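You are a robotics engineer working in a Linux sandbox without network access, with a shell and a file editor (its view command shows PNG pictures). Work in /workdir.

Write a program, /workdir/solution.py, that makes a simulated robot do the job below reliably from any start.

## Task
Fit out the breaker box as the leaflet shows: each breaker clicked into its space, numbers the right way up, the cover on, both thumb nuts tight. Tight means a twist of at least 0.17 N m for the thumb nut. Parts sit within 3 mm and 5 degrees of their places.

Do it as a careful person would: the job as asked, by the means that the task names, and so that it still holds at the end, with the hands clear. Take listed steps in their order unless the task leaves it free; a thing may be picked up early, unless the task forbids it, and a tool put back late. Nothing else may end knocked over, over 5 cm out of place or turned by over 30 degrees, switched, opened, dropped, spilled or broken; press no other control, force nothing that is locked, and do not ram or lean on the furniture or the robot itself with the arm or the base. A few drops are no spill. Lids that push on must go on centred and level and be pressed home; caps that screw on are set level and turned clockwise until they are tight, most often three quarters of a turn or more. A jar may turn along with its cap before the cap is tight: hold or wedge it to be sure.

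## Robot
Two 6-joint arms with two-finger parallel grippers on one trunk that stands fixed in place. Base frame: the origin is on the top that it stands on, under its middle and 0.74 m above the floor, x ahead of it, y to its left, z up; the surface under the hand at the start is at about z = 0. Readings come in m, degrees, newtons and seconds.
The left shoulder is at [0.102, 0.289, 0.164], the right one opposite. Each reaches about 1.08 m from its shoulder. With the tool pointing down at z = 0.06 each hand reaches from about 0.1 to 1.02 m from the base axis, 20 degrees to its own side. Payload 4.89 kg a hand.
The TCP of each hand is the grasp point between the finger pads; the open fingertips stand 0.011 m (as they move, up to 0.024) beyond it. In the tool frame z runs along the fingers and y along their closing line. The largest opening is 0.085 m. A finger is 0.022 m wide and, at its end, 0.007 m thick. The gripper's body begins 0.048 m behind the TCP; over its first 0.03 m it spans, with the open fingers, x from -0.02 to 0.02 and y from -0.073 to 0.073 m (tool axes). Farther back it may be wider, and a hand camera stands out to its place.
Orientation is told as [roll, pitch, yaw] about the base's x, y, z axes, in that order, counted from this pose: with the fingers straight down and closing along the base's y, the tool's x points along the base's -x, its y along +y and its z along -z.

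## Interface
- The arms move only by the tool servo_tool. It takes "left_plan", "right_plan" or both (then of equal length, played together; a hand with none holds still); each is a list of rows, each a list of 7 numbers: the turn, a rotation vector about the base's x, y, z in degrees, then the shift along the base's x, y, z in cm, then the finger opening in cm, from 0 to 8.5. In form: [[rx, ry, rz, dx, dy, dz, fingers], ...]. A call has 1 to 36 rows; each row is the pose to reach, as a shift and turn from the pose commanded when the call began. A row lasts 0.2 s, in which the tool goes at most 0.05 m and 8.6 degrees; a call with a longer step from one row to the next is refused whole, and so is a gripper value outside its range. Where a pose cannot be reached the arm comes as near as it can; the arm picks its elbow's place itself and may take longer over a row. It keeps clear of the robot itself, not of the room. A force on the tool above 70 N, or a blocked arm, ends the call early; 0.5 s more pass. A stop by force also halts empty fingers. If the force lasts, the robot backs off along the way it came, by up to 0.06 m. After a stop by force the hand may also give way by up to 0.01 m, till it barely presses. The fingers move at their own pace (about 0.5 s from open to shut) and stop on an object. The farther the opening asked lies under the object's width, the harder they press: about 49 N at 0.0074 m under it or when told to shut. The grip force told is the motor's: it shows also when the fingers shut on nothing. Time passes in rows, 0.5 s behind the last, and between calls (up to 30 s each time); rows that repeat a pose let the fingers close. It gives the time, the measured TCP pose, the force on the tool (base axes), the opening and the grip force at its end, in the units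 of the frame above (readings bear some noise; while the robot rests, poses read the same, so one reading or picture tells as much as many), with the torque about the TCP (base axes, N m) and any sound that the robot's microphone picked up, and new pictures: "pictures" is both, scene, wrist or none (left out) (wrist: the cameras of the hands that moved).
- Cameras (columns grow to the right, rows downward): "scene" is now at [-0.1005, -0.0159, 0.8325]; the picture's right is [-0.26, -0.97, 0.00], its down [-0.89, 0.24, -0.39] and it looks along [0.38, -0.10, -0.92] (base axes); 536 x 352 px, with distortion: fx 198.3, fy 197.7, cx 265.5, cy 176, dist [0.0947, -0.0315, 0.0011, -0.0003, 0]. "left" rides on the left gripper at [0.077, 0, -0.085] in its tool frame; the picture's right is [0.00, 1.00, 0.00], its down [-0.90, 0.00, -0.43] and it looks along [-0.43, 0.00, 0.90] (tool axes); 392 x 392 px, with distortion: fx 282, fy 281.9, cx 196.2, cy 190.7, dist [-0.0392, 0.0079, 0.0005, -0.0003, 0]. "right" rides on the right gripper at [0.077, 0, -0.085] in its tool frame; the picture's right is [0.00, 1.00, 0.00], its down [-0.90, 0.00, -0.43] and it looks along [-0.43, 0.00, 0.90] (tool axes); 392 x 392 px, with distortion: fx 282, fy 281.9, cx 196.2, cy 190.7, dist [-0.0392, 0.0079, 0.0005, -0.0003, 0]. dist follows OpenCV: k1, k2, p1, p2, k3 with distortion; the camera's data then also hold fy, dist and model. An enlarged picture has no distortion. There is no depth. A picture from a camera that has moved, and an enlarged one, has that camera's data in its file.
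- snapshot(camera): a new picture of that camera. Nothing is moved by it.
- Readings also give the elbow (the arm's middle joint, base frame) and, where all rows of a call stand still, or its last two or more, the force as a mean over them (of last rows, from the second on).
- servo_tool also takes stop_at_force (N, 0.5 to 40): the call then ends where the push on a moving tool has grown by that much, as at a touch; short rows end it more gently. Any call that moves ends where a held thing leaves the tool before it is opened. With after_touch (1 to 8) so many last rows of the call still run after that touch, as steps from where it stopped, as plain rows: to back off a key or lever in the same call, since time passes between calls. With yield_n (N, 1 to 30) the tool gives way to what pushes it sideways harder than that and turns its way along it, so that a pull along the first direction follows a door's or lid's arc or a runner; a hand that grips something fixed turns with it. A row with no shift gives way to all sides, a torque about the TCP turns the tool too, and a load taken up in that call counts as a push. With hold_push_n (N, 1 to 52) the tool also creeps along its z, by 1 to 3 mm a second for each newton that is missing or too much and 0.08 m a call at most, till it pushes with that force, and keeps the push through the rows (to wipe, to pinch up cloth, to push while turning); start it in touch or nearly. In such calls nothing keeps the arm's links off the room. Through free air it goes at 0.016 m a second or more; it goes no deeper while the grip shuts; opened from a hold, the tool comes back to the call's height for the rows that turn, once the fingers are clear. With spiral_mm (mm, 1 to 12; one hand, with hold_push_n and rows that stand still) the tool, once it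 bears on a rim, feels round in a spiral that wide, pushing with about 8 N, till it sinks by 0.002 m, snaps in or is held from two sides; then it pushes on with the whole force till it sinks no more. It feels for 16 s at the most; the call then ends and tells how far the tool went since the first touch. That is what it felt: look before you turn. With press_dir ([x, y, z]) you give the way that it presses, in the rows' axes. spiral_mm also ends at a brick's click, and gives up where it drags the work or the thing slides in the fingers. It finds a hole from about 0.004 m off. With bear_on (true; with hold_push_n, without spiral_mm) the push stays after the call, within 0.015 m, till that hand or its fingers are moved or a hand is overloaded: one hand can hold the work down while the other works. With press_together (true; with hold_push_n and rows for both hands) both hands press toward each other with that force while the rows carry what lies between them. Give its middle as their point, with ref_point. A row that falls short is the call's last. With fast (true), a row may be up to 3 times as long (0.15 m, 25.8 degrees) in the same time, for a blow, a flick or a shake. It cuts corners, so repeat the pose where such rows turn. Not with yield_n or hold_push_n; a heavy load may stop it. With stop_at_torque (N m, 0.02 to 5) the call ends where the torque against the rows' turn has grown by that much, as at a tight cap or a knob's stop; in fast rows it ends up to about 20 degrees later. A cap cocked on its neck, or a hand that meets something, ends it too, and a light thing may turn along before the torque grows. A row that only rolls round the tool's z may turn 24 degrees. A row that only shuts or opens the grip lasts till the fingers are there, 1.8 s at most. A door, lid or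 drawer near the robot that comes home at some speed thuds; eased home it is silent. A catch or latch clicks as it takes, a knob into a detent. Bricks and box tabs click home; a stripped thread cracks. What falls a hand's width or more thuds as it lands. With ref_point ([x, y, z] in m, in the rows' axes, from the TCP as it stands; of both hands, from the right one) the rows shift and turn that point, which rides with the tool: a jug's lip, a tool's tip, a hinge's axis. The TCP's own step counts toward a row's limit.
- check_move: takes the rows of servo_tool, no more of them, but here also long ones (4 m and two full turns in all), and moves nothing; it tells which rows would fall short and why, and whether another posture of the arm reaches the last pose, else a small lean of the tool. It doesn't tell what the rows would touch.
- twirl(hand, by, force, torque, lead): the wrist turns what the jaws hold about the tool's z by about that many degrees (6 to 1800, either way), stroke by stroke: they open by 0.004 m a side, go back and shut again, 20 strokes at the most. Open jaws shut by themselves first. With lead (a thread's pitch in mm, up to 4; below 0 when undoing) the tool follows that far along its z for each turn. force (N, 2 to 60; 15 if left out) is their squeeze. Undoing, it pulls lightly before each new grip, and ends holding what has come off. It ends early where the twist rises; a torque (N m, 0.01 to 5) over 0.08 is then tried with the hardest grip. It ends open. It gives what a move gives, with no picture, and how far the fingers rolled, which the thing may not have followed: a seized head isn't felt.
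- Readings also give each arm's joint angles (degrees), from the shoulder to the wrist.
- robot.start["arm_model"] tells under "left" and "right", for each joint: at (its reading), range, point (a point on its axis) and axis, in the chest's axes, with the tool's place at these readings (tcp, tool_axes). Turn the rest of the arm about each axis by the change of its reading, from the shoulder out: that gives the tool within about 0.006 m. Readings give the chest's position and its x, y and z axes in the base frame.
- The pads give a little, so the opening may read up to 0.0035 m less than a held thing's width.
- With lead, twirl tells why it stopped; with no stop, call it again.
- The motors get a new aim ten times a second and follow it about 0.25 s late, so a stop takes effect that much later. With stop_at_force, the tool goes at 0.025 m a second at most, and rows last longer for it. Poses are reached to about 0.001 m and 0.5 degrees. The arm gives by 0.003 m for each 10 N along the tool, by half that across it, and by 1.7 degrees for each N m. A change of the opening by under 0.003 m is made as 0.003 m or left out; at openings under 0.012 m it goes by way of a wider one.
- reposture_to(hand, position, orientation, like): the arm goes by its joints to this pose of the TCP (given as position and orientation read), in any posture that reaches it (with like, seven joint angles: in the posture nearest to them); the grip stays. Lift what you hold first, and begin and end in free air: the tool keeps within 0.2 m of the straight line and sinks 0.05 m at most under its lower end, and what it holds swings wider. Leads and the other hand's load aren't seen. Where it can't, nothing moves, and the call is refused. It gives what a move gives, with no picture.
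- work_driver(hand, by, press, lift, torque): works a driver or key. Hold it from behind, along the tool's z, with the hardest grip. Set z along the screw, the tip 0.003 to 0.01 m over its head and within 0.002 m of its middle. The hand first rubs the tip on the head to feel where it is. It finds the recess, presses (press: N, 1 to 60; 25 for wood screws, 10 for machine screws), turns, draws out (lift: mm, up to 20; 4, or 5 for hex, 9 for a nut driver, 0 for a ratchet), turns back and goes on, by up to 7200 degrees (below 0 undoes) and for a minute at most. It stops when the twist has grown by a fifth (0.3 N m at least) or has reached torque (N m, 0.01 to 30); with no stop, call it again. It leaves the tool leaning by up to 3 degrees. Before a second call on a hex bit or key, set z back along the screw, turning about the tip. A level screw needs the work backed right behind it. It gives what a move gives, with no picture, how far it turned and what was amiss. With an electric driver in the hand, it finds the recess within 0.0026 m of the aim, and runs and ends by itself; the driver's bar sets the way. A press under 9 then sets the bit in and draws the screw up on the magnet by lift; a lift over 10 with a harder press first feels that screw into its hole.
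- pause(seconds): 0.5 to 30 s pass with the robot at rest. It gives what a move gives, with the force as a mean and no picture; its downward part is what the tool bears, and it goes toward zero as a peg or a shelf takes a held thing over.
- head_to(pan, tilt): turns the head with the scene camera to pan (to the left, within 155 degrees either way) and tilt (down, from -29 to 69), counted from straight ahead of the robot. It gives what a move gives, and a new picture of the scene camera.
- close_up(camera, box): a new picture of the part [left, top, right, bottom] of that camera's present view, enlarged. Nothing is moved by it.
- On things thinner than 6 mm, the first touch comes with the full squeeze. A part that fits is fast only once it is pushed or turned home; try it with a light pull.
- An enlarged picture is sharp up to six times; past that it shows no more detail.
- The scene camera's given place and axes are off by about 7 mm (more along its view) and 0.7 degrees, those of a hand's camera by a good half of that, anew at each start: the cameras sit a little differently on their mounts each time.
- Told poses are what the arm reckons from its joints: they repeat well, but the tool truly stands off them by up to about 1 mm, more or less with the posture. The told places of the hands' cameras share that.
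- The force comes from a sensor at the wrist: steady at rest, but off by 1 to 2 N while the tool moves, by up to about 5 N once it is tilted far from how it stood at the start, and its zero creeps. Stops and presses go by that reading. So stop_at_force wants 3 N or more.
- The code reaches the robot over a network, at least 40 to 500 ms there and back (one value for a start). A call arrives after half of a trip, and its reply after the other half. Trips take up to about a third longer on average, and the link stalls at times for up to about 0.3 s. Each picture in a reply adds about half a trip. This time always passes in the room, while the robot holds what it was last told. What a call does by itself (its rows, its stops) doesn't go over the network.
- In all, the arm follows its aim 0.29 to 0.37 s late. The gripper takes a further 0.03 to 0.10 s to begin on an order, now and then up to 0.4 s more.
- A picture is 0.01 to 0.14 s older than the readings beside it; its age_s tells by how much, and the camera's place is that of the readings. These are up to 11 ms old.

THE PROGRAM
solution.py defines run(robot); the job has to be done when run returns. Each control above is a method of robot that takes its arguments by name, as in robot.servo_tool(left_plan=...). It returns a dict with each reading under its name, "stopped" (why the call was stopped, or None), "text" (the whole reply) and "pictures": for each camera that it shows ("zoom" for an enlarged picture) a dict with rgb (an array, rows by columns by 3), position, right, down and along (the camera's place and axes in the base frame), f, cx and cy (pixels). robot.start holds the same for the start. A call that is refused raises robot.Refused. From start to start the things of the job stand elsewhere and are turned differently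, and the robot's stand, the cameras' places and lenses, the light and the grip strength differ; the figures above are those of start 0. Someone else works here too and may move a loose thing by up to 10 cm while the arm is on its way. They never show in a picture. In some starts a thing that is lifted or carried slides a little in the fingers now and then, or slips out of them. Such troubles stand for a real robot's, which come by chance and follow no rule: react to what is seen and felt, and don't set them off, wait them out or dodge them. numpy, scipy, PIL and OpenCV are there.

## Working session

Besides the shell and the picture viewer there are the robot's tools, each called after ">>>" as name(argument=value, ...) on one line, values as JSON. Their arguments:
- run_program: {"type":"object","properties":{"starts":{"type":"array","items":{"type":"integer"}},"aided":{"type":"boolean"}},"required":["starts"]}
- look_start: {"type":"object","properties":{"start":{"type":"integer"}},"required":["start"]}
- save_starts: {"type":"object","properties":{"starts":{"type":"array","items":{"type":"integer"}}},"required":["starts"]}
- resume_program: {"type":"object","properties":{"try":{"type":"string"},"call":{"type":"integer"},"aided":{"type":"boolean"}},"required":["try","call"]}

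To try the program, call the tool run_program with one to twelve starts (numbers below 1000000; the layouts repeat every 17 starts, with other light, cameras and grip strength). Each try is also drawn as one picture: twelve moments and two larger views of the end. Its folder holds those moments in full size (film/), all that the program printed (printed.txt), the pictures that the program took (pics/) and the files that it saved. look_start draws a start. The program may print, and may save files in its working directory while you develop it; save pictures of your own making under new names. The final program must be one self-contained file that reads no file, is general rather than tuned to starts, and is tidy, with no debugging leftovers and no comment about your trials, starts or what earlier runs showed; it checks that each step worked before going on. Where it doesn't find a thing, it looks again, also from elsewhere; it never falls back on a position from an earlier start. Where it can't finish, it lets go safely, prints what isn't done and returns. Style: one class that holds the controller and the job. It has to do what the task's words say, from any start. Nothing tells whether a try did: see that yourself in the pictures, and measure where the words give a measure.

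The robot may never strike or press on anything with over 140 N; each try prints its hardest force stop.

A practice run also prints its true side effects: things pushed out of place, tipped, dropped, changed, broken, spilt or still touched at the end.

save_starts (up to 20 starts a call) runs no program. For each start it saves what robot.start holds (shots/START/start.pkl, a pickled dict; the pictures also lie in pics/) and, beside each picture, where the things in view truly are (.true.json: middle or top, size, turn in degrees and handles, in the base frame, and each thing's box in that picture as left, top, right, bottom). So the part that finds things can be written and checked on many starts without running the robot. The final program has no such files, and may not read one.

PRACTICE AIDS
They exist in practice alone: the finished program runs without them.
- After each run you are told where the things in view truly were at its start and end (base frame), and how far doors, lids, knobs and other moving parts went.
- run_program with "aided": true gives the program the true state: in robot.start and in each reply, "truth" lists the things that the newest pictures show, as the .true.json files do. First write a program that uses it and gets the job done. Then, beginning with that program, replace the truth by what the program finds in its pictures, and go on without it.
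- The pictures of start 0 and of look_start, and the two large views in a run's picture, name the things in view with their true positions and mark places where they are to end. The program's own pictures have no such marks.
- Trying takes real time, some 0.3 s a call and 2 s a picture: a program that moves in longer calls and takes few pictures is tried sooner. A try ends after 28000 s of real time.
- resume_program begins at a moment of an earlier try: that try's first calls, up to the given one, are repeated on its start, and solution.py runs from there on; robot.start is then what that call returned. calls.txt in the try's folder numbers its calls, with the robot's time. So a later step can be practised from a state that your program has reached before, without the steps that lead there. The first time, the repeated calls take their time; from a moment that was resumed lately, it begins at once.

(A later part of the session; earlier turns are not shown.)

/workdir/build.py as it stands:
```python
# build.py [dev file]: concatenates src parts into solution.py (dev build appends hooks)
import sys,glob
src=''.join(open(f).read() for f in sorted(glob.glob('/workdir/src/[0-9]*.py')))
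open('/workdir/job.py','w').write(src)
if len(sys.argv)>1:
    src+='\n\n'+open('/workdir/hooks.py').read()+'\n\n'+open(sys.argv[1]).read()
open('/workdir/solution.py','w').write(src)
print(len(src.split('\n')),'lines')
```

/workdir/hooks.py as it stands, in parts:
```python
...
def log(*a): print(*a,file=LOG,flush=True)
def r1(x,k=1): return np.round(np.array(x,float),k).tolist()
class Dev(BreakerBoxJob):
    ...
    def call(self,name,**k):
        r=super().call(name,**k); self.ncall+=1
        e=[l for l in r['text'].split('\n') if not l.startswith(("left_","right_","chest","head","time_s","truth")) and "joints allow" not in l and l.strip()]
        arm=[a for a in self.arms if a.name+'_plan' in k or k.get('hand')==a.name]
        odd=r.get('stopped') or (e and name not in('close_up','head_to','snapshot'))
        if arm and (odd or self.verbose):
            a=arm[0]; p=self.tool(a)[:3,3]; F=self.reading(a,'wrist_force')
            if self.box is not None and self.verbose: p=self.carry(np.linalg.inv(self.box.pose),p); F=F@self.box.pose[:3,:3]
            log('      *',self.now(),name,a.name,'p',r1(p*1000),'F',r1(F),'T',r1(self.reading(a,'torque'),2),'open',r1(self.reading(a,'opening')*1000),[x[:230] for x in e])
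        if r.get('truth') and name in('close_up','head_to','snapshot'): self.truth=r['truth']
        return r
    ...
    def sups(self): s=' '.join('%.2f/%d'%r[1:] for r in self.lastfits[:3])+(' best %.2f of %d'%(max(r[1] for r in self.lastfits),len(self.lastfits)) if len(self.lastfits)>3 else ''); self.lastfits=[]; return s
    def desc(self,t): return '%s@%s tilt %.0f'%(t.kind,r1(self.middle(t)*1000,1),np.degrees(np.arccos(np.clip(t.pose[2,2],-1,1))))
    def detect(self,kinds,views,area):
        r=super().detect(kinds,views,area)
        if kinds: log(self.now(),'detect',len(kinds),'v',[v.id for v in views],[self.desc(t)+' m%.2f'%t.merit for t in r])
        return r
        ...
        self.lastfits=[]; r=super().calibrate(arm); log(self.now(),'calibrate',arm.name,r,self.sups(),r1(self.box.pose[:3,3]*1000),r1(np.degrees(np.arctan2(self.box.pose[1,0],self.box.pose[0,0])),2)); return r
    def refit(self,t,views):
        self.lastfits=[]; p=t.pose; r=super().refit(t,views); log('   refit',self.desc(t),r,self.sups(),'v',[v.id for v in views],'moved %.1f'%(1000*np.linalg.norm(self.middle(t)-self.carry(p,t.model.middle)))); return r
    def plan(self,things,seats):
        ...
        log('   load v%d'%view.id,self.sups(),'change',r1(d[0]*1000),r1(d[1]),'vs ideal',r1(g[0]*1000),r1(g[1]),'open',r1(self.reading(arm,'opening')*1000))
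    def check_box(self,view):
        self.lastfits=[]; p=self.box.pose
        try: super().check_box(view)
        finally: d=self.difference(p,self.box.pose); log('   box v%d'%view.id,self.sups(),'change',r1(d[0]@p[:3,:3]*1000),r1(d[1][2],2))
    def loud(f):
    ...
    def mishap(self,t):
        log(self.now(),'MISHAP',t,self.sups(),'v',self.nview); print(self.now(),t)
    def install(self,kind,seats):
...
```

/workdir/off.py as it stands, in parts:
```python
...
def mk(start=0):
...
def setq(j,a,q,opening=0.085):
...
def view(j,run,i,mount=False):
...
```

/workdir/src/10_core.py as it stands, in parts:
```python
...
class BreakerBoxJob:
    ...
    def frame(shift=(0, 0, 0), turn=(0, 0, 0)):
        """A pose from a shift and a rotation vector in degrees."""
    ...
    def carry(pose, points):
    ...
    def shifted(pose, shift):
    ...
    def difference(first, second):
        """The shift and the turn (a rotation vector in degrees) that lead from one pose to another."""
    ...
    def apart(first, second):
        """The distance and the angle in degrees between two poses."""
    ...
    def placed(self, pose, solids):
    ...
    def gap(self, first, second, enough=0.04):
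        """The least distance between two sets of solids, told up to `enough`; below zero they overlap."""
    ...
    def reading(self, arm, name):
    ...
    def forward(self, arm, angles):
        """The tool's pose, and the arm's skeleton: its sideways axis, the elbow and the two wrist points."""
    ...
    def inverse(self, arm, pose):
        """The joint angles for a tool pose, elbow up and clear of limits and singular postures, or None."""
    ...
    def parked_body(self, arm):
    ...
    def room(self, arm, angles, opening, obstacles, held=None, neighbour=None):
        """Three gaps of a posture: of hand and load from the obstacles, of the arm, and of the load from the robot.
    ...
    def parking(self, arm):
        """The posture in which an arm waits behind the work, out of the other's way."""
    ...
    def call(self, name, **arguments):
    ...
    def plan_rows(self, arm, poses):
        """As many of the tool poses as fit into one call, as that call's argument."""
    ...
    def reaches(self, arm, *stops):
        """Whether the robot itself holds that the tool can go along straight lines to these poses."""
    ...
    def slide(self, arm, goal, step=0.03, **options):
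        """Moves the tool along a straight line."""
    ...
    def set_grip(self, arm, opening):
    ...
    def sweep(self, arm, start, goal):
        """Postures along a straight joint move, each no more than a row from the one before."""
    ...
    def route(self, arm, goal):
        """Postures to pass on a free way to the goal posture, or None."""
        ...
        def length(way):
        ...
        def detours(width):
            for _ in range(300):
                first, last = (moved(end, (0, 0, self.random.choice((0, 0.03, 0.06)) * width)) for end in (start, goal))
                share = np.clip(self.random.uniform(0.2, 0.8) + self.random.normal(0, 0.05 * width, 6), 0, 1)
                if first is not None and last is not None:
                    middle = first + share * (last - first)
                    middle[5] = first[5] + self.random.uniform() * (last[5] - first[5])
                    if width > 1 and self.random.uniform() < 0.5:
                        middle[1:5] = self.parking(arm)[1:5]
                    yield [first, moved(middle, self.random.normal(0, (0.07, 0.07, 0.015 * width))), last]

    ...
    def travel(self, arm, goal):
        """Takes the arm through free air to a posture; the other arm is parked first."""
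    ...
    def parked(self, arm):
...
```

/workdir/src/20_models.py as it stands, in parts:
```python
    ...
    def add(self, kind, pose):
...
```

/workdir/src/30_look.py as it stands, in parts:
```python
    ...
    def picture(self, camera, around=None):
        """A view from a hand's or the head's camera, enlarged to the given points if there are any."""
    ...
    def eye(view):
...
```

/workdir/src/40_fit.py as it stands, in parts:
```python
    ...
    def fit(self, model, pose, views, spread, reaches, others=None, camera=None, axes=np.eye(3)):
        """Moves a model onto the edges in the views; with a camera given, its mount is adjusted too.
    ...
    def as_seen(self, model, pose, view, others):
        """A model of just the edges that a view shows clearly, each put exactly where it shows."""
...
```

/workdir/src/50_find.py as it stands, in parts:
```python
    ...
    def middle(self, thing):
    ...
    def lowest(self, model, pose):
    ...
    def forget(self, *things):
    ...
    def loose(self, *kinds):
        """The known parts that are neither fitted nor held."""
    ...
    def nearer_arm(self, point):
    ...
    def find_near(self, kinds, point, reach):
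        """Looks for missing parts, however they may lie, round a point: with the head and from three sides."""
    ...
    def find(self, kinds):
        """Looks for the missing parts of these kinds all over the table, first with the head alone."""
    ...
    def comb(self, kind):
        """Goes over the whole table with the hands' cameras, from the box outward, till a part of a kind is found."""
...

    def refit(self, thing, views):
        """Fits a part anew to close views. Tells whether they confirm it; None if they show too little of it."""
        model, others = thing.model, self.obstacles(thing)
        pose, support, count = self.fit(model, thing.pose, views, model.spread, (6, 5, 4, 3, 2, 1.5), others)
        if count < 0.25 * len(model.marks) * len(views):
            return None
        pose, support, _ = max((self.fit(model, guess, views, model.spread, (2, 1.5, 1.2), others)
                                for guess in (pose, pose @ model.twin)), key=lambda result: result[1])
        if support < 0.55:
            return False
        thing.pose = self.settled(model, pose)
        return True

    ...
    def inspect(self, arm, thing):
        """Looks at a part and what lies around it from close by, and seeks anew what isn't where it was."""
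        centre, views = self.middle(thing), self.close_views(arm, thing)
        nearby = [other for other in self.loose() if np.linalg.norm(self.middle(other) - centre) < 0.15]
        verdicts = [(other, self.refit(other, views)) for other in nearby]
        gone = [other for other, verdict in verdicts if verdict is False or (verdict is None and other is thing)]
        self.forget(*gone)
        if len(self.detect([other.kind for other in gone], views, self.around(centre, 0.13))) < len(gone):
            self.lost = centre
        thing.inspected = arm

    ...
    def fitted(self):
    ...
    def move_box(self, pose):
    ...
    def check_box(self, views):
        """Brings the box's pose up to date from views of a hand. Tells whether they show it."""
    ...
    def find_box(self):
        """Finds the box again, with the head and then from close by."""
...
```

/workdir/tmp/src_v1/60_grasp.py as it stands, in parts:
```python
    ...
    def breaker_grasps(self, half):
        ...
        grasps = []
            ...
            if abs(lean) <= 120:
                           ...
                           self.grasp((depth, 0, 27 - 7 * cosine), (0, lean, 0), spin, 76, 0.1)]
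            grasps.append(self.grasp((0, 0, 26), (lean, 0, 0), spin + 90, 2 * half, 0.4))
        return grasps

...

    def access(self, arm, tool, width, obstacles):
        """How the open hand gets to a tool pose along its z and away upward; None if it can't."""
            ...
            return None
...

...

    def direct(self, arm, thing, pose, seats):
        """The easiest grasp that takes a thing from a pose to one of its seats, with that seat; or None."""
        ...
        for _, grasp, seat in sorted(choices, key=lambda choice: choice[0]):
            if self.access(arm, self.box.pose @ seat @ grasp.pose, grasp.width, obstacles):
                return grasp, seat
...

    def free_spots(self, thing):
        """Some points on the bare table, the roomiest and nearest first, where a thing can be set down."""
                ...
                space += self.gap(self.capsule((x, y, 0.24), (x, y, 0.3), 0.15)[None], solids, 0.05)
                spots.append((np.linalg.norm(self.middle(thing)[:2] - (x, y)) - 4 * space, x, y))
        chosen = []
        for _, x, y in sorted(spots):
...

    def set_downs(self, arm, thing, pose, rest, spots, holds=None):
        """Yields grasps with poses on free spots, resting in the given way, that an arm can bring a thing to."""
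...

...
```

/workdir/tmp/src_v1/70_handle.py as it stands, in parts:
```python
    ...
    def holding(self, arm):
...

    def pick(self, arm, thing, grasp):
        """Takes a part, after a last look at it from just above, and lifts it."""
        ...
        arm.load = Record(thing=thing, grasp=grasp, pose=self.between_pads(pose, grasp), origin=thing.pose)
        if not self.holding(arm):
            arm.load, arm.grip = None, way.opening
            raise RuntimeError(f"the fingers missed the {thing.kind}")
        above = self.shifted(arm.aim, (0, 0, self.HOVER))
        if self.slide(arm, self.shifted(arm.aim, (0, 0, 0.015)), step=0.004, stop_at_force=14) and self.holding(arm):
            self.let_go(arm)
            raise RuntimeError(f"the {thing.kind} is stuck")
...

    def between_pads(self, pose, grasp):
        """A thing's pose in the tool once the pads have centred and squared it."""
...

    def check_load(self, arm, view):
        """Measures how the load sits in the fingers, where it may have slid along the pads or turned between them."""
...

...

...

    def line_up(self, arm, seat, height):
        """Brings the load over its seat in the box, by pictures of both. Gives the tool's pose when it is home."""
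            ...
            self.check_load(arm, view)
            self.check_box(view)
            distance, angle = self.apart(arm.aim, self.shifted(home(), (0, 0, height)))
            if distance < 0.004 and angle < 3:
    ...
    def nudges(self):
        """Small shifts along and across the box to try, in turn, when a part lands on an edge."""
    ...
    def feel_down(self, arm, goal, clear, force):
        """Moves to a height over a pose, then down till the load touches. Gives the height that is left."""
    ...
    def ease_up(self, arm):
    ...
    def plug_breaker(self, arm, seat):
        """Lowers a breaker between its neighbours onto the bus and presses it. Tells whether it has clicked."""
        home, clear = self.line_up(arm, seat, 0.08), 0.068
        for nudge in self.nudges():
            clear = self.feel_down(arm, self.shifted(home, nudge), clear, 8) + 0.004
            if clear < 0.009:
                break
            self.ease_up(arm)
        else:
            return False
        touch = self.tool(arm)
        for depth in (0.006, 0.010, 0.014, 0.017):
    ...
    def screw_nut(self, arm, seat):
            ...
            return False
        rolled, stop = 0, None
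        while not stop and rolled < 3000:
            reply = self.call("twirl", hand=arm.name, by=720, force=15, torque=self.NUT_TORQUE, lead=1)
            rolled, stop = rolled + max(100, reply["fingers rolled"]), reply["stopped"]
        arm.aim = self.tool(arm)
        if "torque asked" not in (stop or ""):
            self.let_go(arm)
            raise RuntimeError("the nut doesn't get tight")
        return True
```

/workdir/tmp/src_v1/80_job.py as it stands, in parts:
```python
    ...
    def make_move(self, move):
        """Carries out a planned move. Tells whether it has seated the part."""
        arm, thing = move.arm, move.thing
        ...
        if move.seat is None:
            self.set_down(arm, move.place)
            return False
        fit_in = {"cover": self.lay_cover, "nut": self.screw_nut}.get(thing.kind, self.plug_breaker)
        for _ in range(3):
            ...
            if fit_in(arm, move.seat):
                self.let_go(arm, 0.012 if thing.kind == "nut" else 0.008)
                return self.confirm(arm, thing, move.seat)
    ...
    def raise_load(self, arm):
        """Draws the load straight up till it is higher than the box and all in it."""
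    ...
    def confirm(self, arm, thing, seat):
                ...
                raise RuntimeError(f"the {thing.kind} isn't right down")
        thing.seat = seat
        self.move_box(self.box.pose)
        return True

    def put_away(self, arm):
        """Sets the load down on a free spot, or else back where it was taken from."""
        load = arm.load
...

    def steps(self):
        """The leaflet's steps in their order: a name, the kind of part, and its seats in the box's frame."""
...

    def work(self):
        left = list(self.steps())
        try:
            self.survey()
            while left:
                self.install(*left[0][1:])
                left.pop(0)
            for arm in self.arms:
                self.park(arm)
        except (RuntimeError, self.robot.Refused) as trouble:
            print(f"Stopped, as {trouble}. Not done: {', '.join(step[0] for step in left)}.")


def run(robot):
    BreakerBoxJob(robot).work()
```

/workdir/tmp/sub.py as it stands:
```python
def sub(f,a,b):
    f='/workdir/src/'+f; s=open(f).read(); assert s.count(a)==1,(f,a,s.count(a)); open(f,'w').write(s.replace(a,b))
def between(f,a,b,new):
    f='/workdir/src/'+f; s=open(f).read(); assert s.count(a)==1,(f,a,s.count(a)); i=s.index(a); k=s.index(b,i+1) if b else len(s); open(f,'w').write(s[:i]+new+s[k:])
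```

```bash
cd /workdir; python - <<'E'
import sys; sys.path.insert(0,'tmp')
from sub import *
f='50_find.py'
sub(f,'def refit(self, thing, views):','def refit(self, thing, views, least=0.1):')
sub(f,'if count < 0.25 * len(model.marks) * len(views):','if count < least * len(model.marks) * len(views):')
sub(f,'verdicts = [(other, self.refit(other, views)) for other in nearby]','verdicts = [(other, self.refit(other, views, 0.1 if other is thing else 0.25)) for other in nearby]')
f='60_grasp.py'
sub(f,'''            grasps.append(self.grasp((0, 0, 26), (lean, 0, 0), spin + 90, 2 * half, 0.4))
''','''            grasps += [self.grasp((0, -back * sine, 26 + back * cosine), (lean, 0, 0), spin + 90, 2 * half,
                                  0.4 + back / 50) for back in (0, 15)]
''')
between(f,'    def access(self, arm, tool, width, obstacles):','    def direct(','''    def access(self, arm, thing, pose, grasp, obstacles):
        """How the open hand gets to a thing at a pose, along its z, and upward with it; None if it can't."""
        tool, width = pose @ grasp.pose, grasp.width
        if tool[2, 2] > -0.35:
            return None
        poses = [tool @ self.frame((0, 0, -back)) for back in (0, 0.02, self.HOVER)]
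        postures = [self.inverse(arm, stop) for stop in poses + [self.shifted(tool, (0, 0, self.HOVER))]]
        strikes = sum((np.array(self.apart(tool, failed)) < (0.015, 20)).all() for failed in arm.failed)
        if strikes > 1 or any(angles is None for angles in postures) or np.ptp(postures, axis=0).max() > 1:
            return None
        neighbour, held = self.parked_body(self.other(arm)), self.placed(np.linalg.inv(grasp.pose), thing.model.solids)
        for spare in (0.016, 0.008):
            opening, least, tight = min(self.WIDE, width + spare), 0.008, 0.015
            for angles, span in zip(postures + postures[:1], (opening, opening, opening, width, width)):
                hand, own, _ = self.room(arm, angles, span, obstacles, neighbour=neighbour)
                least, tight = min(least, hand), min(tight, own)
                if tight < self.SELF_GAP:
                    return None
                if least < 0.002:
                    break
            else:
                if self.room(arm, postures[3], width, obstacles, held, neighbour)[2] < 0:
                    return None
                cost = 0.6 - 75 * min(least, (opening - width) / 2) + 12 * (0.015 - tight) + 0.3 * strikes
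                return Record(opening=opening, hover=postures[2], above=postures[3], cost=cost)
        return None

    def holds(self, arm, thing, pose, home=False):
        """The grasps by which an arm can take a thing at a pose, best first, each with its access."""
        obstacles, now, choices = self.obstacles(thing), self.angles(arm), []
        for grasp in thing.model.grasps:
            way = self.access(arm, thing, pose, grasp, obstacles) if grasp.home or not home else None
            if way:
                effort = 0.03 * np.linalg.norm(way.hover - now) + 0.5 * (1 + (pose @ grasp.pose)[2, 2])
                choices.append((grasp.cost + way.cost + effort, grasp, way))
        return [choice[1:] for choice in sorted(choices, key=lambda choice: choice[0])]

''')
sub(f,'if self.access(arm, self.box.pose @ seat @ grasp.pose, grasp.width, obstacles):','if self.access(arm, thing, self.box.pose @ seat, grasp, obstacles):')
sub(f,'''                spots.append((np.linalg.norm(self.middle(thing)[:2] - (x, y)) - 4 * space, x, y))
''','''                space += min(0.06, *abs(self.surface - (x, x, y, y))) / 2
                spots.append((np.linalg.norm(self.middle(thing)[:2] - (x, y)) - 4 * space, x, y))
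''')
between(f,'    def set_downs(self',None,'''    def set_downs(self, arm, thing, pose, holds, rest, spots):
        """Yields grasps with poses on free spots, resting in the given way, that an arm can bring a thing to."""
        obstacles, choices = self.obstacles(thing), []
        for grasp, way in holds:
            lean = 1 + (rest @ grasp.pose)[2, 2]
            for (order, spot), yaw in itertools.product(enumerate(spots), range(0, 360, 30)) if lean < 0.65 else ():
                place = self.frame(spot, (0, 0, yaw)) @ rest
                angles = self.inverse(arm, place @ grasp.pose)
                if angles is not None:
                    cost = grasp.cost + way.cost + (lean + (pose @ grasp.pose)[2, 2]) / 2
                    choices.append((cost + 0.05 * order + 0.08 * np.linalg.norm(angles - way.hover), grasp, place))
        for _, grasp, place in sorted(choices, key=lambda choice: choice[0])[:800]:
            way = self.access(arm, thing, place, grasp, obstacles)
            if way and way.cost < 0.35:
                yield grasp, place

    def rests(self, thing):
        """The thing at the origin, lying on each of its faces in turn; first on the one that is nearest to below."""
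        model, poses = thing.model, []
        for up in sorted(model.faces, key=lambda up: -thing.pose[2, :3] @ up):
            pose = self.frame(turn=Rotation.align_vectors([0, 0, 1], up)[0].as_rotvec(degrees=True))
            poses.append(self.shifted(pose, [*-self.carry(pose, model.middle)[:2], -self.lowest(model, pose)]))
        return poses

    def plan(self, things, seats):
        """The next move toward seating one of some like parts: to its seat, upright, or to where there is room."""
        pairs = sorted(itertools.product(self.arms, things), key=lambda pair: (
            pair[1].failures, pair[0] is not self.nearer_arm(self.middle(pair[1])), pair[1].inspected is None))
        for arm, thing in pairs:
            found = self.direct(arm, thing, thing.pose, seats) if thing.pose[2, 2] > 0.96 else None
            if found:
                return Record(arm=arm, thing=thing, grasp=found[0], seat=found[1], place=None)

        def seatable(thing, pose):
            return any(self.direct(arm, thing, pose, seats) for arm in self.arms)

        def raisable(thing, pose):
            arm, spot = self.nearer_arm(pose[:3, 3]), self.carry(pose, thing.model.middle) * [1, 1, 0]
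            return any(self.set_downs(arm, thing, pose, self.holds(arm, thing, pose), np.eye(4), [spot]))

        blockers = sorted((other for other in self.loose(*self.BREAKERS) if not any(other is t for t in things)),
                          key=lambda other: min(self.apart(other.pose, thing.pose)[0] for thing in things))
        moves = [(arm, thing, [np.eye(4)], seatable) for arm, thing in pairs]
        moves += [(arm, thing, [rest for rest in self.rests(thing) if rest[2, 2] < 0.9], raisable)
                  for arm, thing in pairs]
        moves += [(arm, other, [np.eye(4), *self.rests(other)], lambda *_: True)
                  for other in blockers if not other.moved for arm in self.arms]
        for arm, thing, rests, useful in moves:
            holds = self.holds(arm, thing, thing.pose)
            spots = self.free_spots(thing) if holds else []
            for rest in rests:
                for grasp, place in itertools.islice(self.set_downs(arm, thing, thing.pose, holds, rest, spots), 12):
                    if useful(thing, place):
                        return Record(arm=arm, thing=thing, grasp=grasp, seat=None, place=place)
        return None
''')
f='70_handle.py'
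between(f,'    def pick(self, arm, thing, grasp):','    def between_pads(','''    def check_grip(self, arm, slipped):
        """Gives the load up as lost, and notes where, if it is no longer between the fingers."""
        if slipped:
            self.call("servo_tool", **self.plan_rows(arm, [arm.aim] * 3))
        if not self.holding(arm):
            load, arm.load = arm.load, None
            self.lost = self.carry(self.tool(arm) @ load.pose, load.thing.model.middle)
            self.forget(load.thing)
            arm.grip = min(self.WIDE, float(self.reading(arm, "opening")) + 0.008)
            raise RuntimeError(f"the {load.thing.kind} has slipped out")

    def pick(self, arm, thing, grasp):
        """Takes a part, after a last look at it from just above, and lifts it. A grasp that fails gets a strike."""
        model, others, goal = thing.model, self.obstacles(thing), thing.pose @ grasp.pose
        way, above = self.access(arm, thing, thing.pose, grasp, others), self.shifted(goal, (0, 0, self.HOVER))
        arm.failed.append(goal)
        arm.grip = way.opening
        self.travel(arm, way.hover)
        if not self.reaches(arm, goal, above):
            arm.failed.append(goal)
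            raise RuntimeError(f"the {arm.name} arm doesn't reach the {thing.kind} that way")
        pose, support, count = self.fit(model, thing.pose, [self.picture(arm)], (1, 1, 0.3, 0.2, 0.2, 1),
                                        (2.5, 2, 1.5), others)
        if count > 20 and (support < 0.45 or self.apart(pose, thing.pose)[0] > 0.003):
            raise RuntimeError(f"the {thing.kind} has been moved")
        if self.slide(arm, goal, stop_at_force=7):
            if self.apart(self.tool(arm), goal)[0] > 0.006:
                raise RuntimeError(f"a finger met something on its way to the {thing.kind}")
            self.slide(arm, arm.aim @ self.frame((0, 0, -0.004)))
        self.set_grip(arm, 0)
        pose = self.between_pads(np.linalg.inv(self.tool(arm)) @ thing.pose, grasp)
        arm.load = Record(thing=thing, grasp=grasp, pose=pose, origin=thing.pose, looks=model)
        if not self.holding(arm):
            arm.load, arm.grip = None, way.opening
            raise RuntimeError(f"the fingers missed the {thing.kind}")
        self.note_load(arm, self.picture(arm))
        if self.slide(arm, self.shifted(arm.aim, (0, 0, 0.015)), step=0.004, stop_at_force=14):
            self.let_go(arm)
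            raise RuntimeError(f"the {thing.kind} is stuck")
        arm.failed.pop()
        self.slide(arm, above, step=0.015)

''')
between(f,'    def check_load(self, arm, view):','    def line_up(','''    def note_load(self, arm, view):
        """Notes just how the load looks in the fingers, to tell later how far it has slid."""
        load, tool, others = arm.load, self.tool(arm), self.obstacles()
        spread = np.minimum(load.thing.model.slack, (1, 0.2, 0.2, 0.05, 0.05, 0.05))
        pose, support, _ = self.fit(load.thing.model, tool @ load.pose, [view], spread, (2, 1.5, 1), others,
                                    axes=tool[:3, :3])
        if support > 0.5:
            load.pose, load.looks = np.linalg.inv(tool) @ pose, self.as_seen(load.thing.model, pose, view, others)

    def check_load(self, arm, view):
        """Measures how the load sits in the fingers, where it may have slid along the pads or turned between them."""
        load, tool, model = arm.load, self.tool(arm), arm.load.thing.model

        def refit(looks, pose, reaches):
            return self.fit(looks, tool @ pose, [view], model.slack, reaches, axes=tool[:3, :3])

        best = refit(load.looks, load.pose, (2, 1.5, 1.2, 1, 1, 1))
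        if best[1] < 0.7:
            slips = [self.frame((x, 0, z), (0, turn, 0)) @ load.pose for x, z, turn in
                     itertools.product((-0.005, 0, 0.005), (0, 0.005), (-16, -8, 0, 8, 16))]
            best = max([best] + [refit(model, pose, (4, 3, 2, 1.5, 1, 1)) for pose in slips],
                       key=lambda result: result[1])
            load.looks = self.as_seen(model, best[0], view, self.table) if best[1] > 0.6 else load.looks
        if best[1] > 0.45:
            load.pose = np.linalg.inv(tool) @ best[0]

    def present_grasp(self, arm):
        return Record(pose=np.linalg.inv(arm.load.pose), width=arm.load.grasp.width, cost=0)

    def let_go(self, arm):
        """Opens the fingers and draws them back along their length."""
        load, arm.load = arm.load, None
        load.thing.pose, load.thing.inspected = self.tool(arm) @ load.pose, None
        self.set_grip(arm, load.grasp.width + (0.012 if load.thing.kind == "nut" else 0.008))
        self.slide(arm, arm.aim @ self.frame((0, 0, -self.HOVER)), step=0.02)

    def set_down(self, arm, place):
        """Stands the load on the table at a pose, feeling for the touch."""
        def tool(height):
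            return self.shifted(place @ np.linalg.inv(arm.load.pose), (0, 0, height))

        planned = tool(0)
        arm.failed.append(planned)
        self.travel(arm, self.inverse(arm, tool(0.04)))
        self.check_load(arm, self.picture(arm))
        if ((np.array(self.apart(planned, tool(0))) > (0.003, 2)).any()
                and not self.access(arm, arm.load.thing, place, self.present_grasp(arm), self.obstacles())
                or not self.reaches(arm, tool(0), tool(0) @ self.frame((0, 0, -self.HOVER)))):
            arm.failed.append(planned)
            raise RuntimeError(f"the {arm.load.thing.kind} can't be set down there as it sits in the fingers")
        arm.failed.pop()
        self.slide(arm, tool(0.018))
        self.slide(arm, tool(-0.006), step=0.003, stop_at_force=4)
        arm.load.thing.moved = True
        self.let_go(arm)

''')
sub(f,'''            self.check_box(view)
''','''            if not self.check_box([view]):
                raise RuntimeError("the box isn't in sight")
''')
sub(f,'''        home, clear = self.line_up(arm, seat, 0.08), 0.068
        for nudge in self.nudges():
            clear = self.feel_down(arm, self.shifted(home, nudge), clear, 8) + 0.004
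            if clear < 0.009:
                break
            self.ease_up(arm)
        else:
            return False
''','''        home, nudges = self.line_up(arm, seat, 0.08), self.nudges()
        last, height = 0.08, self.feel_down(arm, home, 0.068, 8)
        while height > 0.005:
            self.ease_up(arm)
            if height > last - 0.003:
                nudges.pop(0)
            if not nudges:
                return False
            last, height = height, self.feel_down(arm, self.shifted(home, nudges[0]), height + 0.004, 8)
''')
sub(f,'''        if "torque asked" not in (stop or ""):
            self.let_go(arm)
            raise RuntimeError("the nut doesn't get tight")
        return True
''','''        if "torque asked" not in (stop or ""):
            self.let_go(arm)
            raise RuntimeError("the nut doesn't get tight")
        return True
''')
f='80_job.py'
sub(f,'''self.let_go(arm, 0.012 if thing.kind == "nut" else 0.008)''','''self.let_go(arm)''')
sub(f,'''        if not self.holding(arm):
            raise RuntimeError(f"the {arm.load.thing.kind} has slipped out")
''','')
sub(f,'''        thing.seat = seat
        self.move_box(self.box.pose)
        return True
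''','''        thing.seat = seat
        self.move_box(self.box.pose)
        if thing.kind in self.BREAKERS:
            self.check_box([self.picture(arm)])
        return True
''')
between(f,'    def put_away(self, arm):','    def steps(','''    def attempt(self, action, *arguments):
        """Does something that may go wrong. Tells whether it went well."""
        try:
            action(*arguments)
        except (RuntimeError, self.robot.Refused) as trouble:
            self.mishap(trouble)
            return False
        return True

    def mishap(self, trouble):
        print(f"Trouble: {trouble}.")

    def put_away(self, arm):
        """Sets the load down on a free spot, upright if that can be done, or else back where it was taken from."""
        load, thing = arm.load, arm.load.thing
        self.raise_load(arm)
        thing.pose, spots = self.tool(arm) @ load.pose, self.free_spots(thing)
        holds = [(self.present_grasp(arm), Record(cost=0, hover=self.angles(arm)))]
        places = (place for rest in (np.eye(4), *self.rests(thing)) if thing.kind != "cover"
                  for _, place in self.set_downs(arm, thing, thing.pose, holds, rest, spots))
        self.set_down(arm, next(places, load.origin))

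    def lower_load(self, arm):
        """The last way to empty a hand: lowers the load where it is till it touches, and lets go."""
        height = self.lowest(arm.load.thing.model, arm.aim @ arm.load.pose)
        self.slide(arm, self.shifted(arm.aim, (0, 0, -height - 0.005)), step=0.004, stop_at_force=4)
        self.let_go(arm)

    def draw_clear(self, arm):
        """Draws an empty hand back along its fingers and up, out from among the things."""
        if arm.aim[2, 3] < 0.14:
            self.set_grip(arm, arm.grip)
            self.slide(arm, arm.aim @ self.frame((0, 0, -self.HOVER)), step=0.02)
        if self.lost is not None and not self.parked(arm):
            self.slide(arm, self.shifted(arm.aim, (0, 0, max(0.0, 0.2 - arm.aim[2, 3]))))

    def recover(self):
        """After a mishap: empties the hands and draws them clear."""
        for arm in self.arms:
            arm.aim = self.tool(arm)
            for way in (self.put_away, self.put_away, self.put_away, self.lower_load):
                if arm.load:
                    self.attempt(way, arm)
            self.attempt(self.draw_clear, arm)

    def advance(self, kind, seats):
        """Does the next thing toward seating a part: looks for it, looks at it closely, or moves something."""
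        if not self.box_known:
            self.find_box()
        if self.lost is not None:
            point, self.lost = self.lost, None
            self.find_near(self.PARTS, point, 0.16)
        if not self.loose(kind):
            self.find([kind])
            self.comb(kind)
        move = self.plan(self.loose(kind), seats)
        unseen = [thing for thing in self.loose(kind) if thing.inspected is None]
        if move is None and not unseen:
            self.forget(*self.loose(kind))
            raise RuntimeError(f"no hand can take hold of the {kind}")
        if move is None:
            self.inspect(self.nearer_arm(self.middle(unseen[0])), unseen[0])
        elif move.thing.inspected is not move.arm:
            self.inspect(move.arm, move.thing)
        else:
            move.thing.inspected, move.thing.failures = None, move.thing.failures + 1
            self.make_move(move)
            move.thing.failures -= 1

    def install(self, kind, seats):
        """Fits one part of a kind into one of the given seats, moving it or its neighbours first where need be."""
        count, patience = len(self.fitted()), 80
        while len(self.fitted()) == count:
            if patience < 0:
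                raise LookupError(f"no way was found to bring the {kind} to its place")
            patience -= 1
            if not self.attempt(self.advance, kind, seats):
                patience -= 5
                self.recover()

''')
sub(f,'''        """Carries out a planned move. Tells whether it has seated the part."""''','''        """Carries out a planned move: to a free spot or into a seat."""''')
sub(f,'''            self.set_down(arm, move.place)
            return False
''','''            return self.set_down(arm, move.place)
''')
sub(f,'''            self.check_box([self.picture(arm)])
        return True
''','''            self.check_box([self.picture(arm)])
''')
between(f,'    def work(self):','def run(robot)','''    def work(self):
        left = list(self.steps())
        try:
            if not any(self.attempt(self.survey) for _ in range(3)):
                raise LookupError("the table couldn't be looked over")
            while left:
                self.install(*left[0][1:])
                left.pop(0)
        except LookupError as trouble:
            print(f"Stopped, as {trouble}. Not done: {', '.join(step[0] for step in left)}.")
            self.recover()
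        for arm in self.arms:
            self.attempt(self.park, arm)


''')
E
python build.py; python -c "import job"
```

```text
1657 lines
```

```bash
cd /workdir; python - <<'E'
import sys; sys.path.insert(0,'tmp')
from sub import *
f='70_handle.py'
between(f,'        rolled, stop = 0, None',None,'''        rolled, stop = 0, None
        while not stop and rolled < 4000:
            reply = self.call("twirl", hand=arm.name, by=720, force=15, torque=self.NUT_TORQUE, lead=1)
            rolled, stop = rolled + max(100, reply["fingers rolled"]), reply["stopped"]
        tight = "torque asked" in (stop or "") and rolled > 1000
        if not tight:
            self.call("twirl", hand=arm.name, by=-min(rolled + 360, 1800), force=30, lead=-1)
        arm.aim = self.tool(arm)
        if not tight:
            self.set_grip(arm, 0)
            self.lift_off(arm)
        return tight
''')
sub(f,'''        if self.slide(arm, self.shifted(arm.aim, (0, 0, 0.015)), step=0.004, stop_at_force=14):
            self.let_go(arm)
            raise RuntimeError(f"the {thing.kind} is stuck")
        arm.failed.pop()
        self.slide(arm, above, step=0.015)
''','''        self.lift_off(arm)
        arm.failed.pop()
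        self.slide(arm, above, step=0.015)

    def lift_off(self, arm):
        """The first, careful part of a lift; what doesn't come is left where it is."""
        kind = arm.load.thing.kind
        if self.slide(arm, self.shifted(arm.aim, (0, 0, 0.015)), step=0.004, stop_at_force=14):
            self.let_go(arm)
            raise RuntimeError(f"the {kind} is stuck")
''')
s=open('hooks.py').read()
s=s.replace('''    def detect(self,kinds,views,area):
        r=super().detect(kinds,views,area)
        if kinds: log(self.now(),'detect',len(kinds),''','''    def detect(self,kinds,views,area,fallen=False):
        t0=time.process_time(); r=super().detect(kinds,views,area,fallen)
        if kinds: log(self.now(),'detect','FALLEN %s %s cpu %.0f'%(kinds,r1(area,3),time.process_time()-t0) if fallen else '',len(kinds),''')
s=s.replace("def refit(self,t,views):","def refit(self,t,views,*a):").replace("super().refit(t,views)","super().refit(t,views,*a)")
s=s.replace('''    def check_box(self,view):
        self.lastfits=[]; p=self.box.pose
        try: super().check_box(view)
        finally: d=self.difference(p,self.box.pose); log('   box v%d'%view.id,''','''    def note_load(self,arm,view):
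        self.lastfits=[]; p=arm.load.pose; super().note_load(arm,view); d=self.difference(p,arm.load.pose)
        log('   grip v%d'%view.id,self.sups(),'marks',len(arm.load.looks.marks),'change',r1(d[0]*1000),r1(d[1]),'open',r1(self.reading(arm,'opening')*1000))
    DROPS=0; dropping=False; ndrop=0
    def travel(self,arm,goal):
        if not hasattr(self,'rng'): self.rng=np.random.default_rng(int(1e4*abs(self.robot.start['left_position'][0]))+self.ncall)
        self.dropping=bool(arm.load) and self.rng.uniform()<self.dropchance(arm) and goal is not None and abs(goal-self.angles(arm)).max()>0.2
        try: super().travel(arm,goal)
        finally: self.dropping=False
    def dropchance(self,arm): return self.DROPS
    def droprow(self,n): return int(n*self.rng.uniform()**0.6)
    def plan_rows(self,arm,poses):
        r=super().plan_rows(arm,poses)
        if self.dropping and len(poses)<=34:
            rows=r[arm.name+'_plan']; k=min(self.droprow(len(rows)),len(rows)-1); log('   INDUCED DROP row',k,'of',len(rows)); del rows[k+2:]; self.dropping=False
            for row in rows[k:]: row[6]=min(8.5,arm.load.grasp.width*100+2)
        return r
    def check_box(self,views):
        self.lastfits=[]; p=self.box.pose
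        try: return super().check_box(views)
        finally: d=self.difference(p,self.box.pose); log('   box v%d'%views[0].id,''')
s=s.replace('''        log(self.now(),'MISHAP',t,self.sups(),'v',self.nview); print(self.now(),t)''','''        log(self.now(),'MISHAP',t,self.sups(),'v',self.nview,'lost',None if self.lost is None else r1(self.lost*1000,0)); print(self.now(),t)
    def recover(self):
        import sys
        if sys.exc_info()[0]: log(traceback.format_exc())
        super().recover()''')
s=s.replace('''if arm and (odd or self.verbose):''','''if name=='check_move': odd='fall short' in r['text']
        if arm and (odd or self.verbose):''')
open('hooks.py','w').write(s)
E
python build.py; cat > tmp/e_plan.py <<'E'
import sys; sys.path.insert(0,'/workdir')
from off import *
def load(run,k=0):
    s=int(run.split('start')[1]); j=mk(s); d=pickle.load(open(sorted(glob.glob(run+'/state*.pkl'))[k],'rb'))
    for kk,p,se,m in d['things']:
        t=j.add(kk,p); t.seat=se
        if kk=='box': j.box=t
    j.surface=d['surface']; j.uneven=d['uneven']; j.furniture=np.vstack([j.furniture,d['furniture'][3:]]); return j
def simulate(j,tag,steps=None):
    out=[]
    for name,kind,seats in steps or j.steps():
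        for n in range(8):
            t0=time.time(); m=j.plan(j.loose(kind),seats)
            if m is None: out.append('NONE:'+kind+str([ (j.middle(t)*1000).round(0) for t in j.loose(kind)])); print(tag,' '.join(out)); return
            a,t=m.arm,m.thing; T=t.pose@m.grasp.pose; w=j.access(a,t,t.pose,m.grasp,j.obstacles(t)); bad=''
            setq(j,j.other(a),j.parking(a)); a.grip=w.opening
            if not j.route(a,w.hover): bad+='!hover'
            setq(j,a,w.above,m.grasp.width); a.load=Record(thing=t,pose=np.linalg.inv(m.grasp.pose))
            dest=m.place if m.seat is None else j.box.pose@m.seat
            q=j.inverse(a,j.shifted(dest@m.grasp.pose,(0,0,0.08 if kind in j.BREAKERS and m.seat is not None else 0.04 if kind!='nut' else 0.03)))
            way=j.route(a,q) if q is not None else None
            if not way: bad+='!carry'
            else:
                top=max(p[2,3] for u,v in zip(way,way[1:]) for _,p in j.sweep(a,u,v)) if len(way)>1 else 0
                if top>0.2: bad+='^%.0f'%(top*1000)
            setq(j,a,q); a.load=None; t.pose=dest; t.moved=True
            lean=lambda T:np.degrees(np.arccos(min(1,-T[2,2])))
            out.append(a.name[0].upper()+t.kind[0]+('*' if m.seat is not None else '(w%.0f %.0f>%.0f%s@%.0f,%.0f)'%(m.grasp.width*1000,lean(T),lean(dest@m.grasp.pose),'' if dest[2,2]>.9 else ' lie',*dest[:2,3]*1000))+bad+('[%.0fs]'%(time.time()-t0) if time.time()-t0>5 else ''))
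            if m.seat is not None: t.seat=m.seat; break
    print(tag,' '.join(out),flush=True)
if __name__=='__main__':
    for run in sys.argv[1:]: simulate(load(run),run[5:])
E
(python tmp/e_plan.py runs/017_start{17,18,19,21,22,23} > tmp/p1.txt 2>&1 &) ; python tmp/e_plan.py runs/017_start{24,25,26,27,28} runs/011_start3; sleep 20; cat tmp/p1.txt
```

```text
1665 lines
017_start24 Ld(w76 27>30 lie@530,383) Ld(w76 37>52@500,400) Ld* Lg* Lg* Lg(w76 22>60@500,400) Lg* Ls(w44 52>38@500,400) Ls* Ls(w44 30>60@500,400) Ls* Ls(w76 37>52@500,400) Ls* Rc* Ln* Ln*
017_start25 Ld(w76 34>30 lie@492,284) Ld(w76 52>38@475,313) Ld* Lg* Lg* Lg(w44 45>45@475,313) Lg* Ls* Ls(w76 36>52@475,313) Ls* Rs(w76 41>45@475,313)[6s] Ls* Rc*^293[7s] Rn(w25 45>45@295,-287) Rn* NONE:nut[array([ 179., -359.,   10.])]
017_start26 Ld(w44 30>60@560,349) Ld* Lg* Lg* Lg* Ls* Ls(w76 61>38@560,349) Ls* Ls(w76 38>52@560,369) Ls* Rc* Ln* NONE:nut[array([ 189., -296.,   10.])]
017_start27 Ld(w76 15>15 lie@574,350) Ld(w76 52>38@557,380) Ld* Lg(w76 23>68@557,380) Lg* Rg(w44 45>45@557,380)[7s] Lg* Lg(w76 0>0 lie@587,363) Lg(w76 37>52@557,380) Lg* Ls* Ls(w44 68>23@557,380) Ls* Ls(w76 6>8 lie@574,370) Ls(w76 52>38@557,400) Ls* Rc* Ln* Ln*
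017_start28 Ld(w44 34>45@555,385) Ld* Lg* Lg* Lg(w76 26>68@555,365) Lg* Ls* Ls(w44 68>23@555,365) Ls* Rs(w76 37>52@555,385)[6s] Ls* Rc* Ln* Rn(w25 30>30@155,-195) Ln*
011_start3 Ld(w44 43>52@540,378)^227 Ld* Lg* Lg* Lg* Ls* Ls* Ls(w44 68>23@520,378) Ls* Rc* Ln(w25 0>0@160,-182)[17s] Rn* NONE:nut[array([ 213., -227.,   10.])]
Traceback (most recent call last):
  File "/workdir/tmp/e_plan.py", line 32, in <module>
    for run in sys.argv[1:]: simulate(load(run),run[5:])
                                      ~~~~^^^^^
  File "/workdir/tmp/e_plan.py", line 4, in load
    s=int(run.split('start')[1]); j=mk(s); d=pickle.load(open(sorted(glob.glob(run+'/state*.pkl'))[k],'rb'))
                                                              ~~~~~~~~~~~~~~~~~~~~~~~~~~~~~~~~~~~~^^^
IndexError: list index out of range
```

```bash
cd /workdir; (python tmp/e_plan.py runs/017_start{18,19,21,22,23} > tmp/p1.txt 2>&1 &) ; tail -n 3 runs/017_start17/log.txt | cut -c1-250; python - <<'E'
import sys; sys.path.insert(0,'tmp')
from e_plan import *
for run in ('runs/017_start25','runs/017_start26','runs/011_start3'):
    j=load(run)
    for t in j.loose('nut'):
        print(run,j.middle(t),t.pose[2,2].round(2),[ (len(j.holds(a,t,t.pose,True)),len(j.holds(a,t,t.pose))) for a in j.arms], 'gap',j.gap(j.placed(t.pose,t.model.solids),j.obstacles(t)[1:]))
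E
sleep 30; cat tmp/p1.txt
```

```text
[17 40s] calibrate right True 0.81/2276 [254.9, -90.6, 0.4] -86.81
      * [18 45s] servo_tool right p [274.2, -473.5, 248.4] F [0.8, -0.1, 0.1] T [0.02, 0.14, 0.01] open 85.1 ["right hand out of reach, approached as far as the arm can: row 13 (row 13: the arm would meet the robot's body; short by 0.003 m and 0.0 de
[18 45s] END real 148
runs/017_start25 [ 0.179 -0.359  0.01 ] 1.0 [(0, 0), (0, 0)] gap -0.006505959743292768
runs/017_start25 [ 0.09  -0.305  0.011] 1.0 [(0, 55), (0, 18)] gap 0.04
runs/017_start26 [ 0.189 -0.296  0.01 ] 1.0 [(0, 0), (0, 0)] gap -0.006616224498000789
runs/017_start26 [ 0.075 -0.29   0.012] 1.0 [(6, 104), (0, 44)] gap 0.04
runs/011_start3 [ 0.201 -0.345  0.011] 1.0 [(0, 54), (0, 0)] gap -0.0060752325791426165
runs/011_start3 [ 0.213 -0.227  0.01 ] 1.0 [(0, 0), (0, 0)] gap -0.006858392414510809
```

```bash
cd /workdir; cat tmp/p1.txt; grep "plan.*nut" runs/017_start26/log.txt | head -4 | cut -c1-150; python - <<'E'
import sys; sys.path.insert(0,'tmp')
from e_plan import *
ims=[]
for run in ('runs/017_start25','runs/017_start26','runs/017_start24'):
    j=load(run); c=j.loose('cover')[0]; print(run,c.pose[:3,3],yaw(c.pose))
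    for t in j.loose('nut'):
        print('  nut in cover frame',j.carry(np.linalg.inv(c.pose),j.middle(t)),[round(j.gap(j.placed(t.pose,t.model.solids),s[None]),3) for s in j.furniture])
    for i in range(10,20):
        v=view(j,run,i,True)
        if v.camera is j.head and any('nut' in t['name'] for t in v.truth):
            tr=[t for t in v.truth if any(k in t['name'] for k in('nut','cover','rack'))]
    print([(t['name'],t['centre'],t['size'],t['yaw']) for t in tr])
E
```

```text
017_start18 Rd(w44 45>45@66,180)^291[8s] Ld* Lg(w76 55>38@566,400) Lg* Lg(w76 38>52@566,420) Lg* Lg(w76 38>52@66,180) Lg* Ls* Ls(w76 36>45@566,420) Ls* Rs(w76 23>68@66,180)[6s] Ls* Rc* Ln* NONE:nut[array([ 199., -431.,   10.])]
017_start19 Ld(w76 30>30 lie@577,390) Ld(w76 52>38@560,420) Ld* Lg* Lg* Lg(w76 23>68@560,420) Lg* Ls(w76 25>60@120,180) Ls* Ls(w76 23>68@560,420) Ls* Rs(w76 23>68@100,180) Ls* Rc* Ln* Rn(w25 30>30@340,-180) Rn*
[305 634s] plan left nut@[75.3, -290.0, 11.7] tilt 0 w25 lean 0 SEAT cpu 0.1
[312 659s] plan left nut@[76.3, -291.4, 8.0] tilt 0 w25 lean 0 SEAT cpu 0.1
[317 666s] plan left nut@[185.9, -293.2, 16.6] tilt 0 w25 lean 0 SEAT cpu 0.1
[321 670s] plan left nut@[186.0, -293.6, 17.3] tilt 0 w25 lean 0 SEAT cpu 0.1
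runs/017_start25 [ 0.285 -0.429  0.025] -100.59670930632757
  nut in cover frame [-0.049 -0.117 -0.014] [0.04, 0.04, 0.04, np.float64(-0.007), np.float64(0.026), 0.04]
  nut in cover frame [-0.086 -0.215 -0.013] [0.04, 0.04, 0.04, 0.04, 0.04, 0.04]
[('slotted steel cover', [0.285, -0.431, 0.036], [0.25, 0.17, 0.026], -101.0), ('thumb nut', [0.176, -0.356, 0.017], [0.025, 0.025, 0.016], -17.0)]
runs/017_start26 [ 0.325 -0.402  0.025] -92.794159438004
  nut in cover frame [-0.1   -0.142 -0.015] [0.04, 0.04, 0.04, np.float64(-0.007), 0.04, 0.04]
  nut in cover frame [-0.1   -0.255 -0.013] [0.04, 0.04, 0.04, 0.04, 0.04, 0.04]
[('slotted steel cover', [0.325, -0.404, 0.036], [0.25, 0.17, 0.026], -93.0), ('thumb nut', [0.186, -0.293, 0.017], [0.025, 0.025, 0.016], -32.0)]
runs/017_start24 [ 0.348 -0.374  0.024] -89.43809523400624
  nut in cover frame [-0.119 -0.188 -0.015] [0.04, 0.04, 0.04, np.float64(0.03), 0.04, 0.04]
  nut in cover frame [-0.096 -0.251 -0.014] [0.04, 0.04, 0.04, 0.04, 0.04, 0.04]
[('slotted steel cover', [0.348, -0.375, 0.036], [0.25, 0.17, 0.026], -90.0), ('thumb nut', [0.159, -0.256, 0.008], [0.025, 0.025, 0.016], -131.0)]
```

```bash
cd /workdir; cat tmp/p1.txt | tail -n 3; python - <<'E'
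import sys; sys.path.insert(0,'tmp')
from e_plan import *
j=load('runs/017_start25'); steps=list(j.steps())
for (n,k,s) in steps[:7]:
    t=j.loose(k)[0]; t.seat=s[0]
j.move_box(j.box.pose)
m=j.plan(j.loose('cover'),steps[7][2]); a,t=m.arm,m.thing
w=j.access(a,t,t.pose,m.grasp,j.obstacles(t)); setq(j,a,w.above,0.003); a.load=Record(thing=t,pose=np.linalg.inv(m.grasp.pose))
q=j.inverse(a,j.shifted(j.box.pose@m.seat@m.grasp.pose,(0,0,0.04)))
print(np.degrees(w.above),np.degrees(q),j.box.pose[:3,3],yaw(j.box.pose),[ (x.pose[:3,3],yaw(x.pose)) for x in j.things if x.kind=='leaflet'])
held=j.placed(a.load.pose,t.model.solids)
for x in np.linspace(w.above,q,12): print(j.forward(a,x)[0][:3,3],(j.forward(a,x)[0]@a.load.pose)[:3,3],np.array(j.room(a,x,0.003,j.obstacles(),held)))
for k in range(3): print([j.forward(a,x)[0][:3,3] for x in j.route(a,q)])
E
```

```text
017_start18 Rd(w44 45>45@66,180)^291[8s] Ld* Lg(w76 55>38@566,400) Lg* Lg(w76 38>52@566,420) Lg* Lg(w76 38>52@66,180) Lg* Ls* Ls(w76 36>45@566,420) Ls* Rs(w76 23>68@66,180)[6s] Ls* Rc* Ln* NONE:nut[array([ 199., -431.,   10.])]
017_start19 Ld(w76 30>30 lie@577,390) Ld(w76 52>38@560,420) Ld* Lg* Lg* Lg(w76 23>68@560,420) Lg* Ls(w76 25>60@120,180) Ls* Ls(w76 23>68@560,420) Ls* Rs(w76 23>68@100,180) Ls* Rc* Ln* Rn(w25 30>30@340,-180) Rn*
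[ -5.104 -29.976 146.913 116.938  90.      5.493] [ 11.548 -24.496 142.555 118.059  90.    168.344] [ 0.249 -0.121  0.001] 113.2045667210645 [(array([ 0.415, -0.102,  0.005]), np.float64(-89.17267832298975))]
[ 0.308 -0.308  0.113] [ 0.285 -0.429  0.085] [0.036 0.02  0.04 ]
[ 0.308 -0.301  0.114] [ 0.258 -0.414  0.086] [0.03  0.02  0.029]
[ 0.308 -0.295  0.115] [ 0.233 -0.393  0.087] [ 0.032  0.02  -0.028]
[ 0.307 -0.288  0.116] [ 0.212 -0.367  0.088] [ 0.02   0.02  -0.039]
[ 0.306 -0.282  0.117] [ 0.196 -0.336  0.089] [ 0.011  0.02  -0.032]
[ 0.306 -0.275  0.118] [ 0.185 -0.303  0.091] [ 0.01   0.02  -0.042]
[ 0.305 -0.269  0.119] [ 0.181 -0.268  0.092] [ 0.011  0.02  -0.036]
[ 0.304 -0.262  0.12 ] [ 0.184 -0.233  0.093] [ 0.012  0.02  -0.028]
[ 0.302 -0.255  0.121] [ 0.192 -0.199  0.094] [ 0.013  0.02  -0.004]
[ 0.301 -0.248  0.122] [ 0.207 -0.169  0.095] [0.014 0.02  0.035]
[ 0.299 -0.242  0.123] [ 0.226 -0.142  0.096] [0.015 0.02  0.04 ]
[ 0.297 -0.235  0.124] [ 0.249 -0.121  0.097] [0.018 0.02  0.04 ]
[array([ 0.308, -0.308,  0.113]), array([ 0.432, -0.277,  0.267]), array([ 0.297, -0.235,  0.304]), array([ 0.297, -0.235,  0.124])]
[array([ 0.308, -0.308,  0.113]), array([ 0.386, -0.134,  0.135]), array([ 0.297, -0.235,  0.124])]
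[array([ 0.308, -0.308,  0.113]), array([ 0.308, -0.308,  0.293]), array([ 0.422, -0.196,  0.206]), array([ 0.297, -0.235,  0.124])]
```

```bash
cd /workdir; python - <<'E'
import sys; sys.path.insert(0,'tmp')
from sub import *
f='10_core.py'
sub(f,'            for _ in range(300):','            for _ in range(1200 if arm.load else 300):')
sub(f,'self.random.normal(0, (0.07, 0.07, 0.015 * width))','self.random.normal(0, (0.09, 0.09, 0.015 * width))')
s=open('tmp/e_plan.py').read()
s=s.replace("        if kk=='box': j.box=t\n","        if kk=='box': j.box=t\n")
s=s.replace("d['furniture'][3:]]); return j","""d['furniture'][3:]])
    for t in j.loose('nut'): t.pose=j.frame([*t.pose[:2,3],0.009 if j.gap(j.placed(t.pose,t.model.solids),j.furniture)<0 else 0])
    return j""")
open('tmp/e_plan.py','w').write(s)
E
python build.py; (python tmp/e_plan.py runs/017_start{18,21,22,23} > tmp/p1.txt 2>&1 &) ; python tmp/e_plan.py runs/017_start{25,26} runs/011_start3; sleep 25; cat tmp/p1.txt
```

```text
1665 lines
017_start25 Ld(w76 34>30 lie@492,284)[6s] Ld(w76 52>38@475,313)[6s] Ld* Lg* Lg* Lg(w44 45>45@475,313) Lg* Ls* Ls(w76 36>52@475,313)[5s] Ls* Rs(w76 41>45@475,313)[7s] Ls* Rc*[10s] Ln* Rn(w25 45>45@295,-287)[5s] Rn*
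017_start26 Ld(w44 30>60@560,349)[6s] Ld* Lg* Lg* Lg* Ls* Ls(w76 61>38@560,349) Ls* Ls(w76 38>52@560,369) Ls* Rc* Ln* Ln*
011_start3 Ld(w44 43>52@540,378)[10s] Ld* Lg* Lg* Lg* Ls* Ls* Ls(w44 68>23@520,378) Ls* Rc* Rn* Ln*
017_start18 Rd(w44 45>45@66,180)^201[21s] Ld* Lg(w76 55>38@566,400)[7s] Lg* Lg(w76 38>52@566,420) Lg* Lg(w76 38>52@66,180) Lg* Ls* Ls(w76 36>45@566,420) Ls* Rs(w76 23>68@66,180)[13s] Ls* Rc* Ln* Rn(w25 30>30@306,-180)[6s] Rn*
017_start22 Ld(w76 30>30 lie@530,325) Ld(w76 22>68@500,342) Ld* Lg* Lg* Lg(w76 38>52@500,342) Lg* Ls* Ls(w76 0>0 lie@483,372)[7s] Ls(w76 30>60@500,342) Ls* Ls(w76 9>8 lie@530,345) Ls(w76 37>52@500,362) Ls* Rc* Ln* Ln(w25 0>0@180,-218)[9s] Ln*
017_start23 Rd(w76 15>15 lie@533,355)[10s] Ld(w76 52>38@568,355) Ld* Lg(w44 40>60@568,355)[6s] Lg* Lg(w76 23>68@568,355) Lg* Ls(w76 19>68@568,355) Lg(w44 60>30@528,415) Lg* Ls* Ls(w76 61>38@568,395) Ls* Ls(w76 38>52@68,195) Ls*^203 Rc* Ln* Rn(w25 30>30@128,-205) Ln*
```

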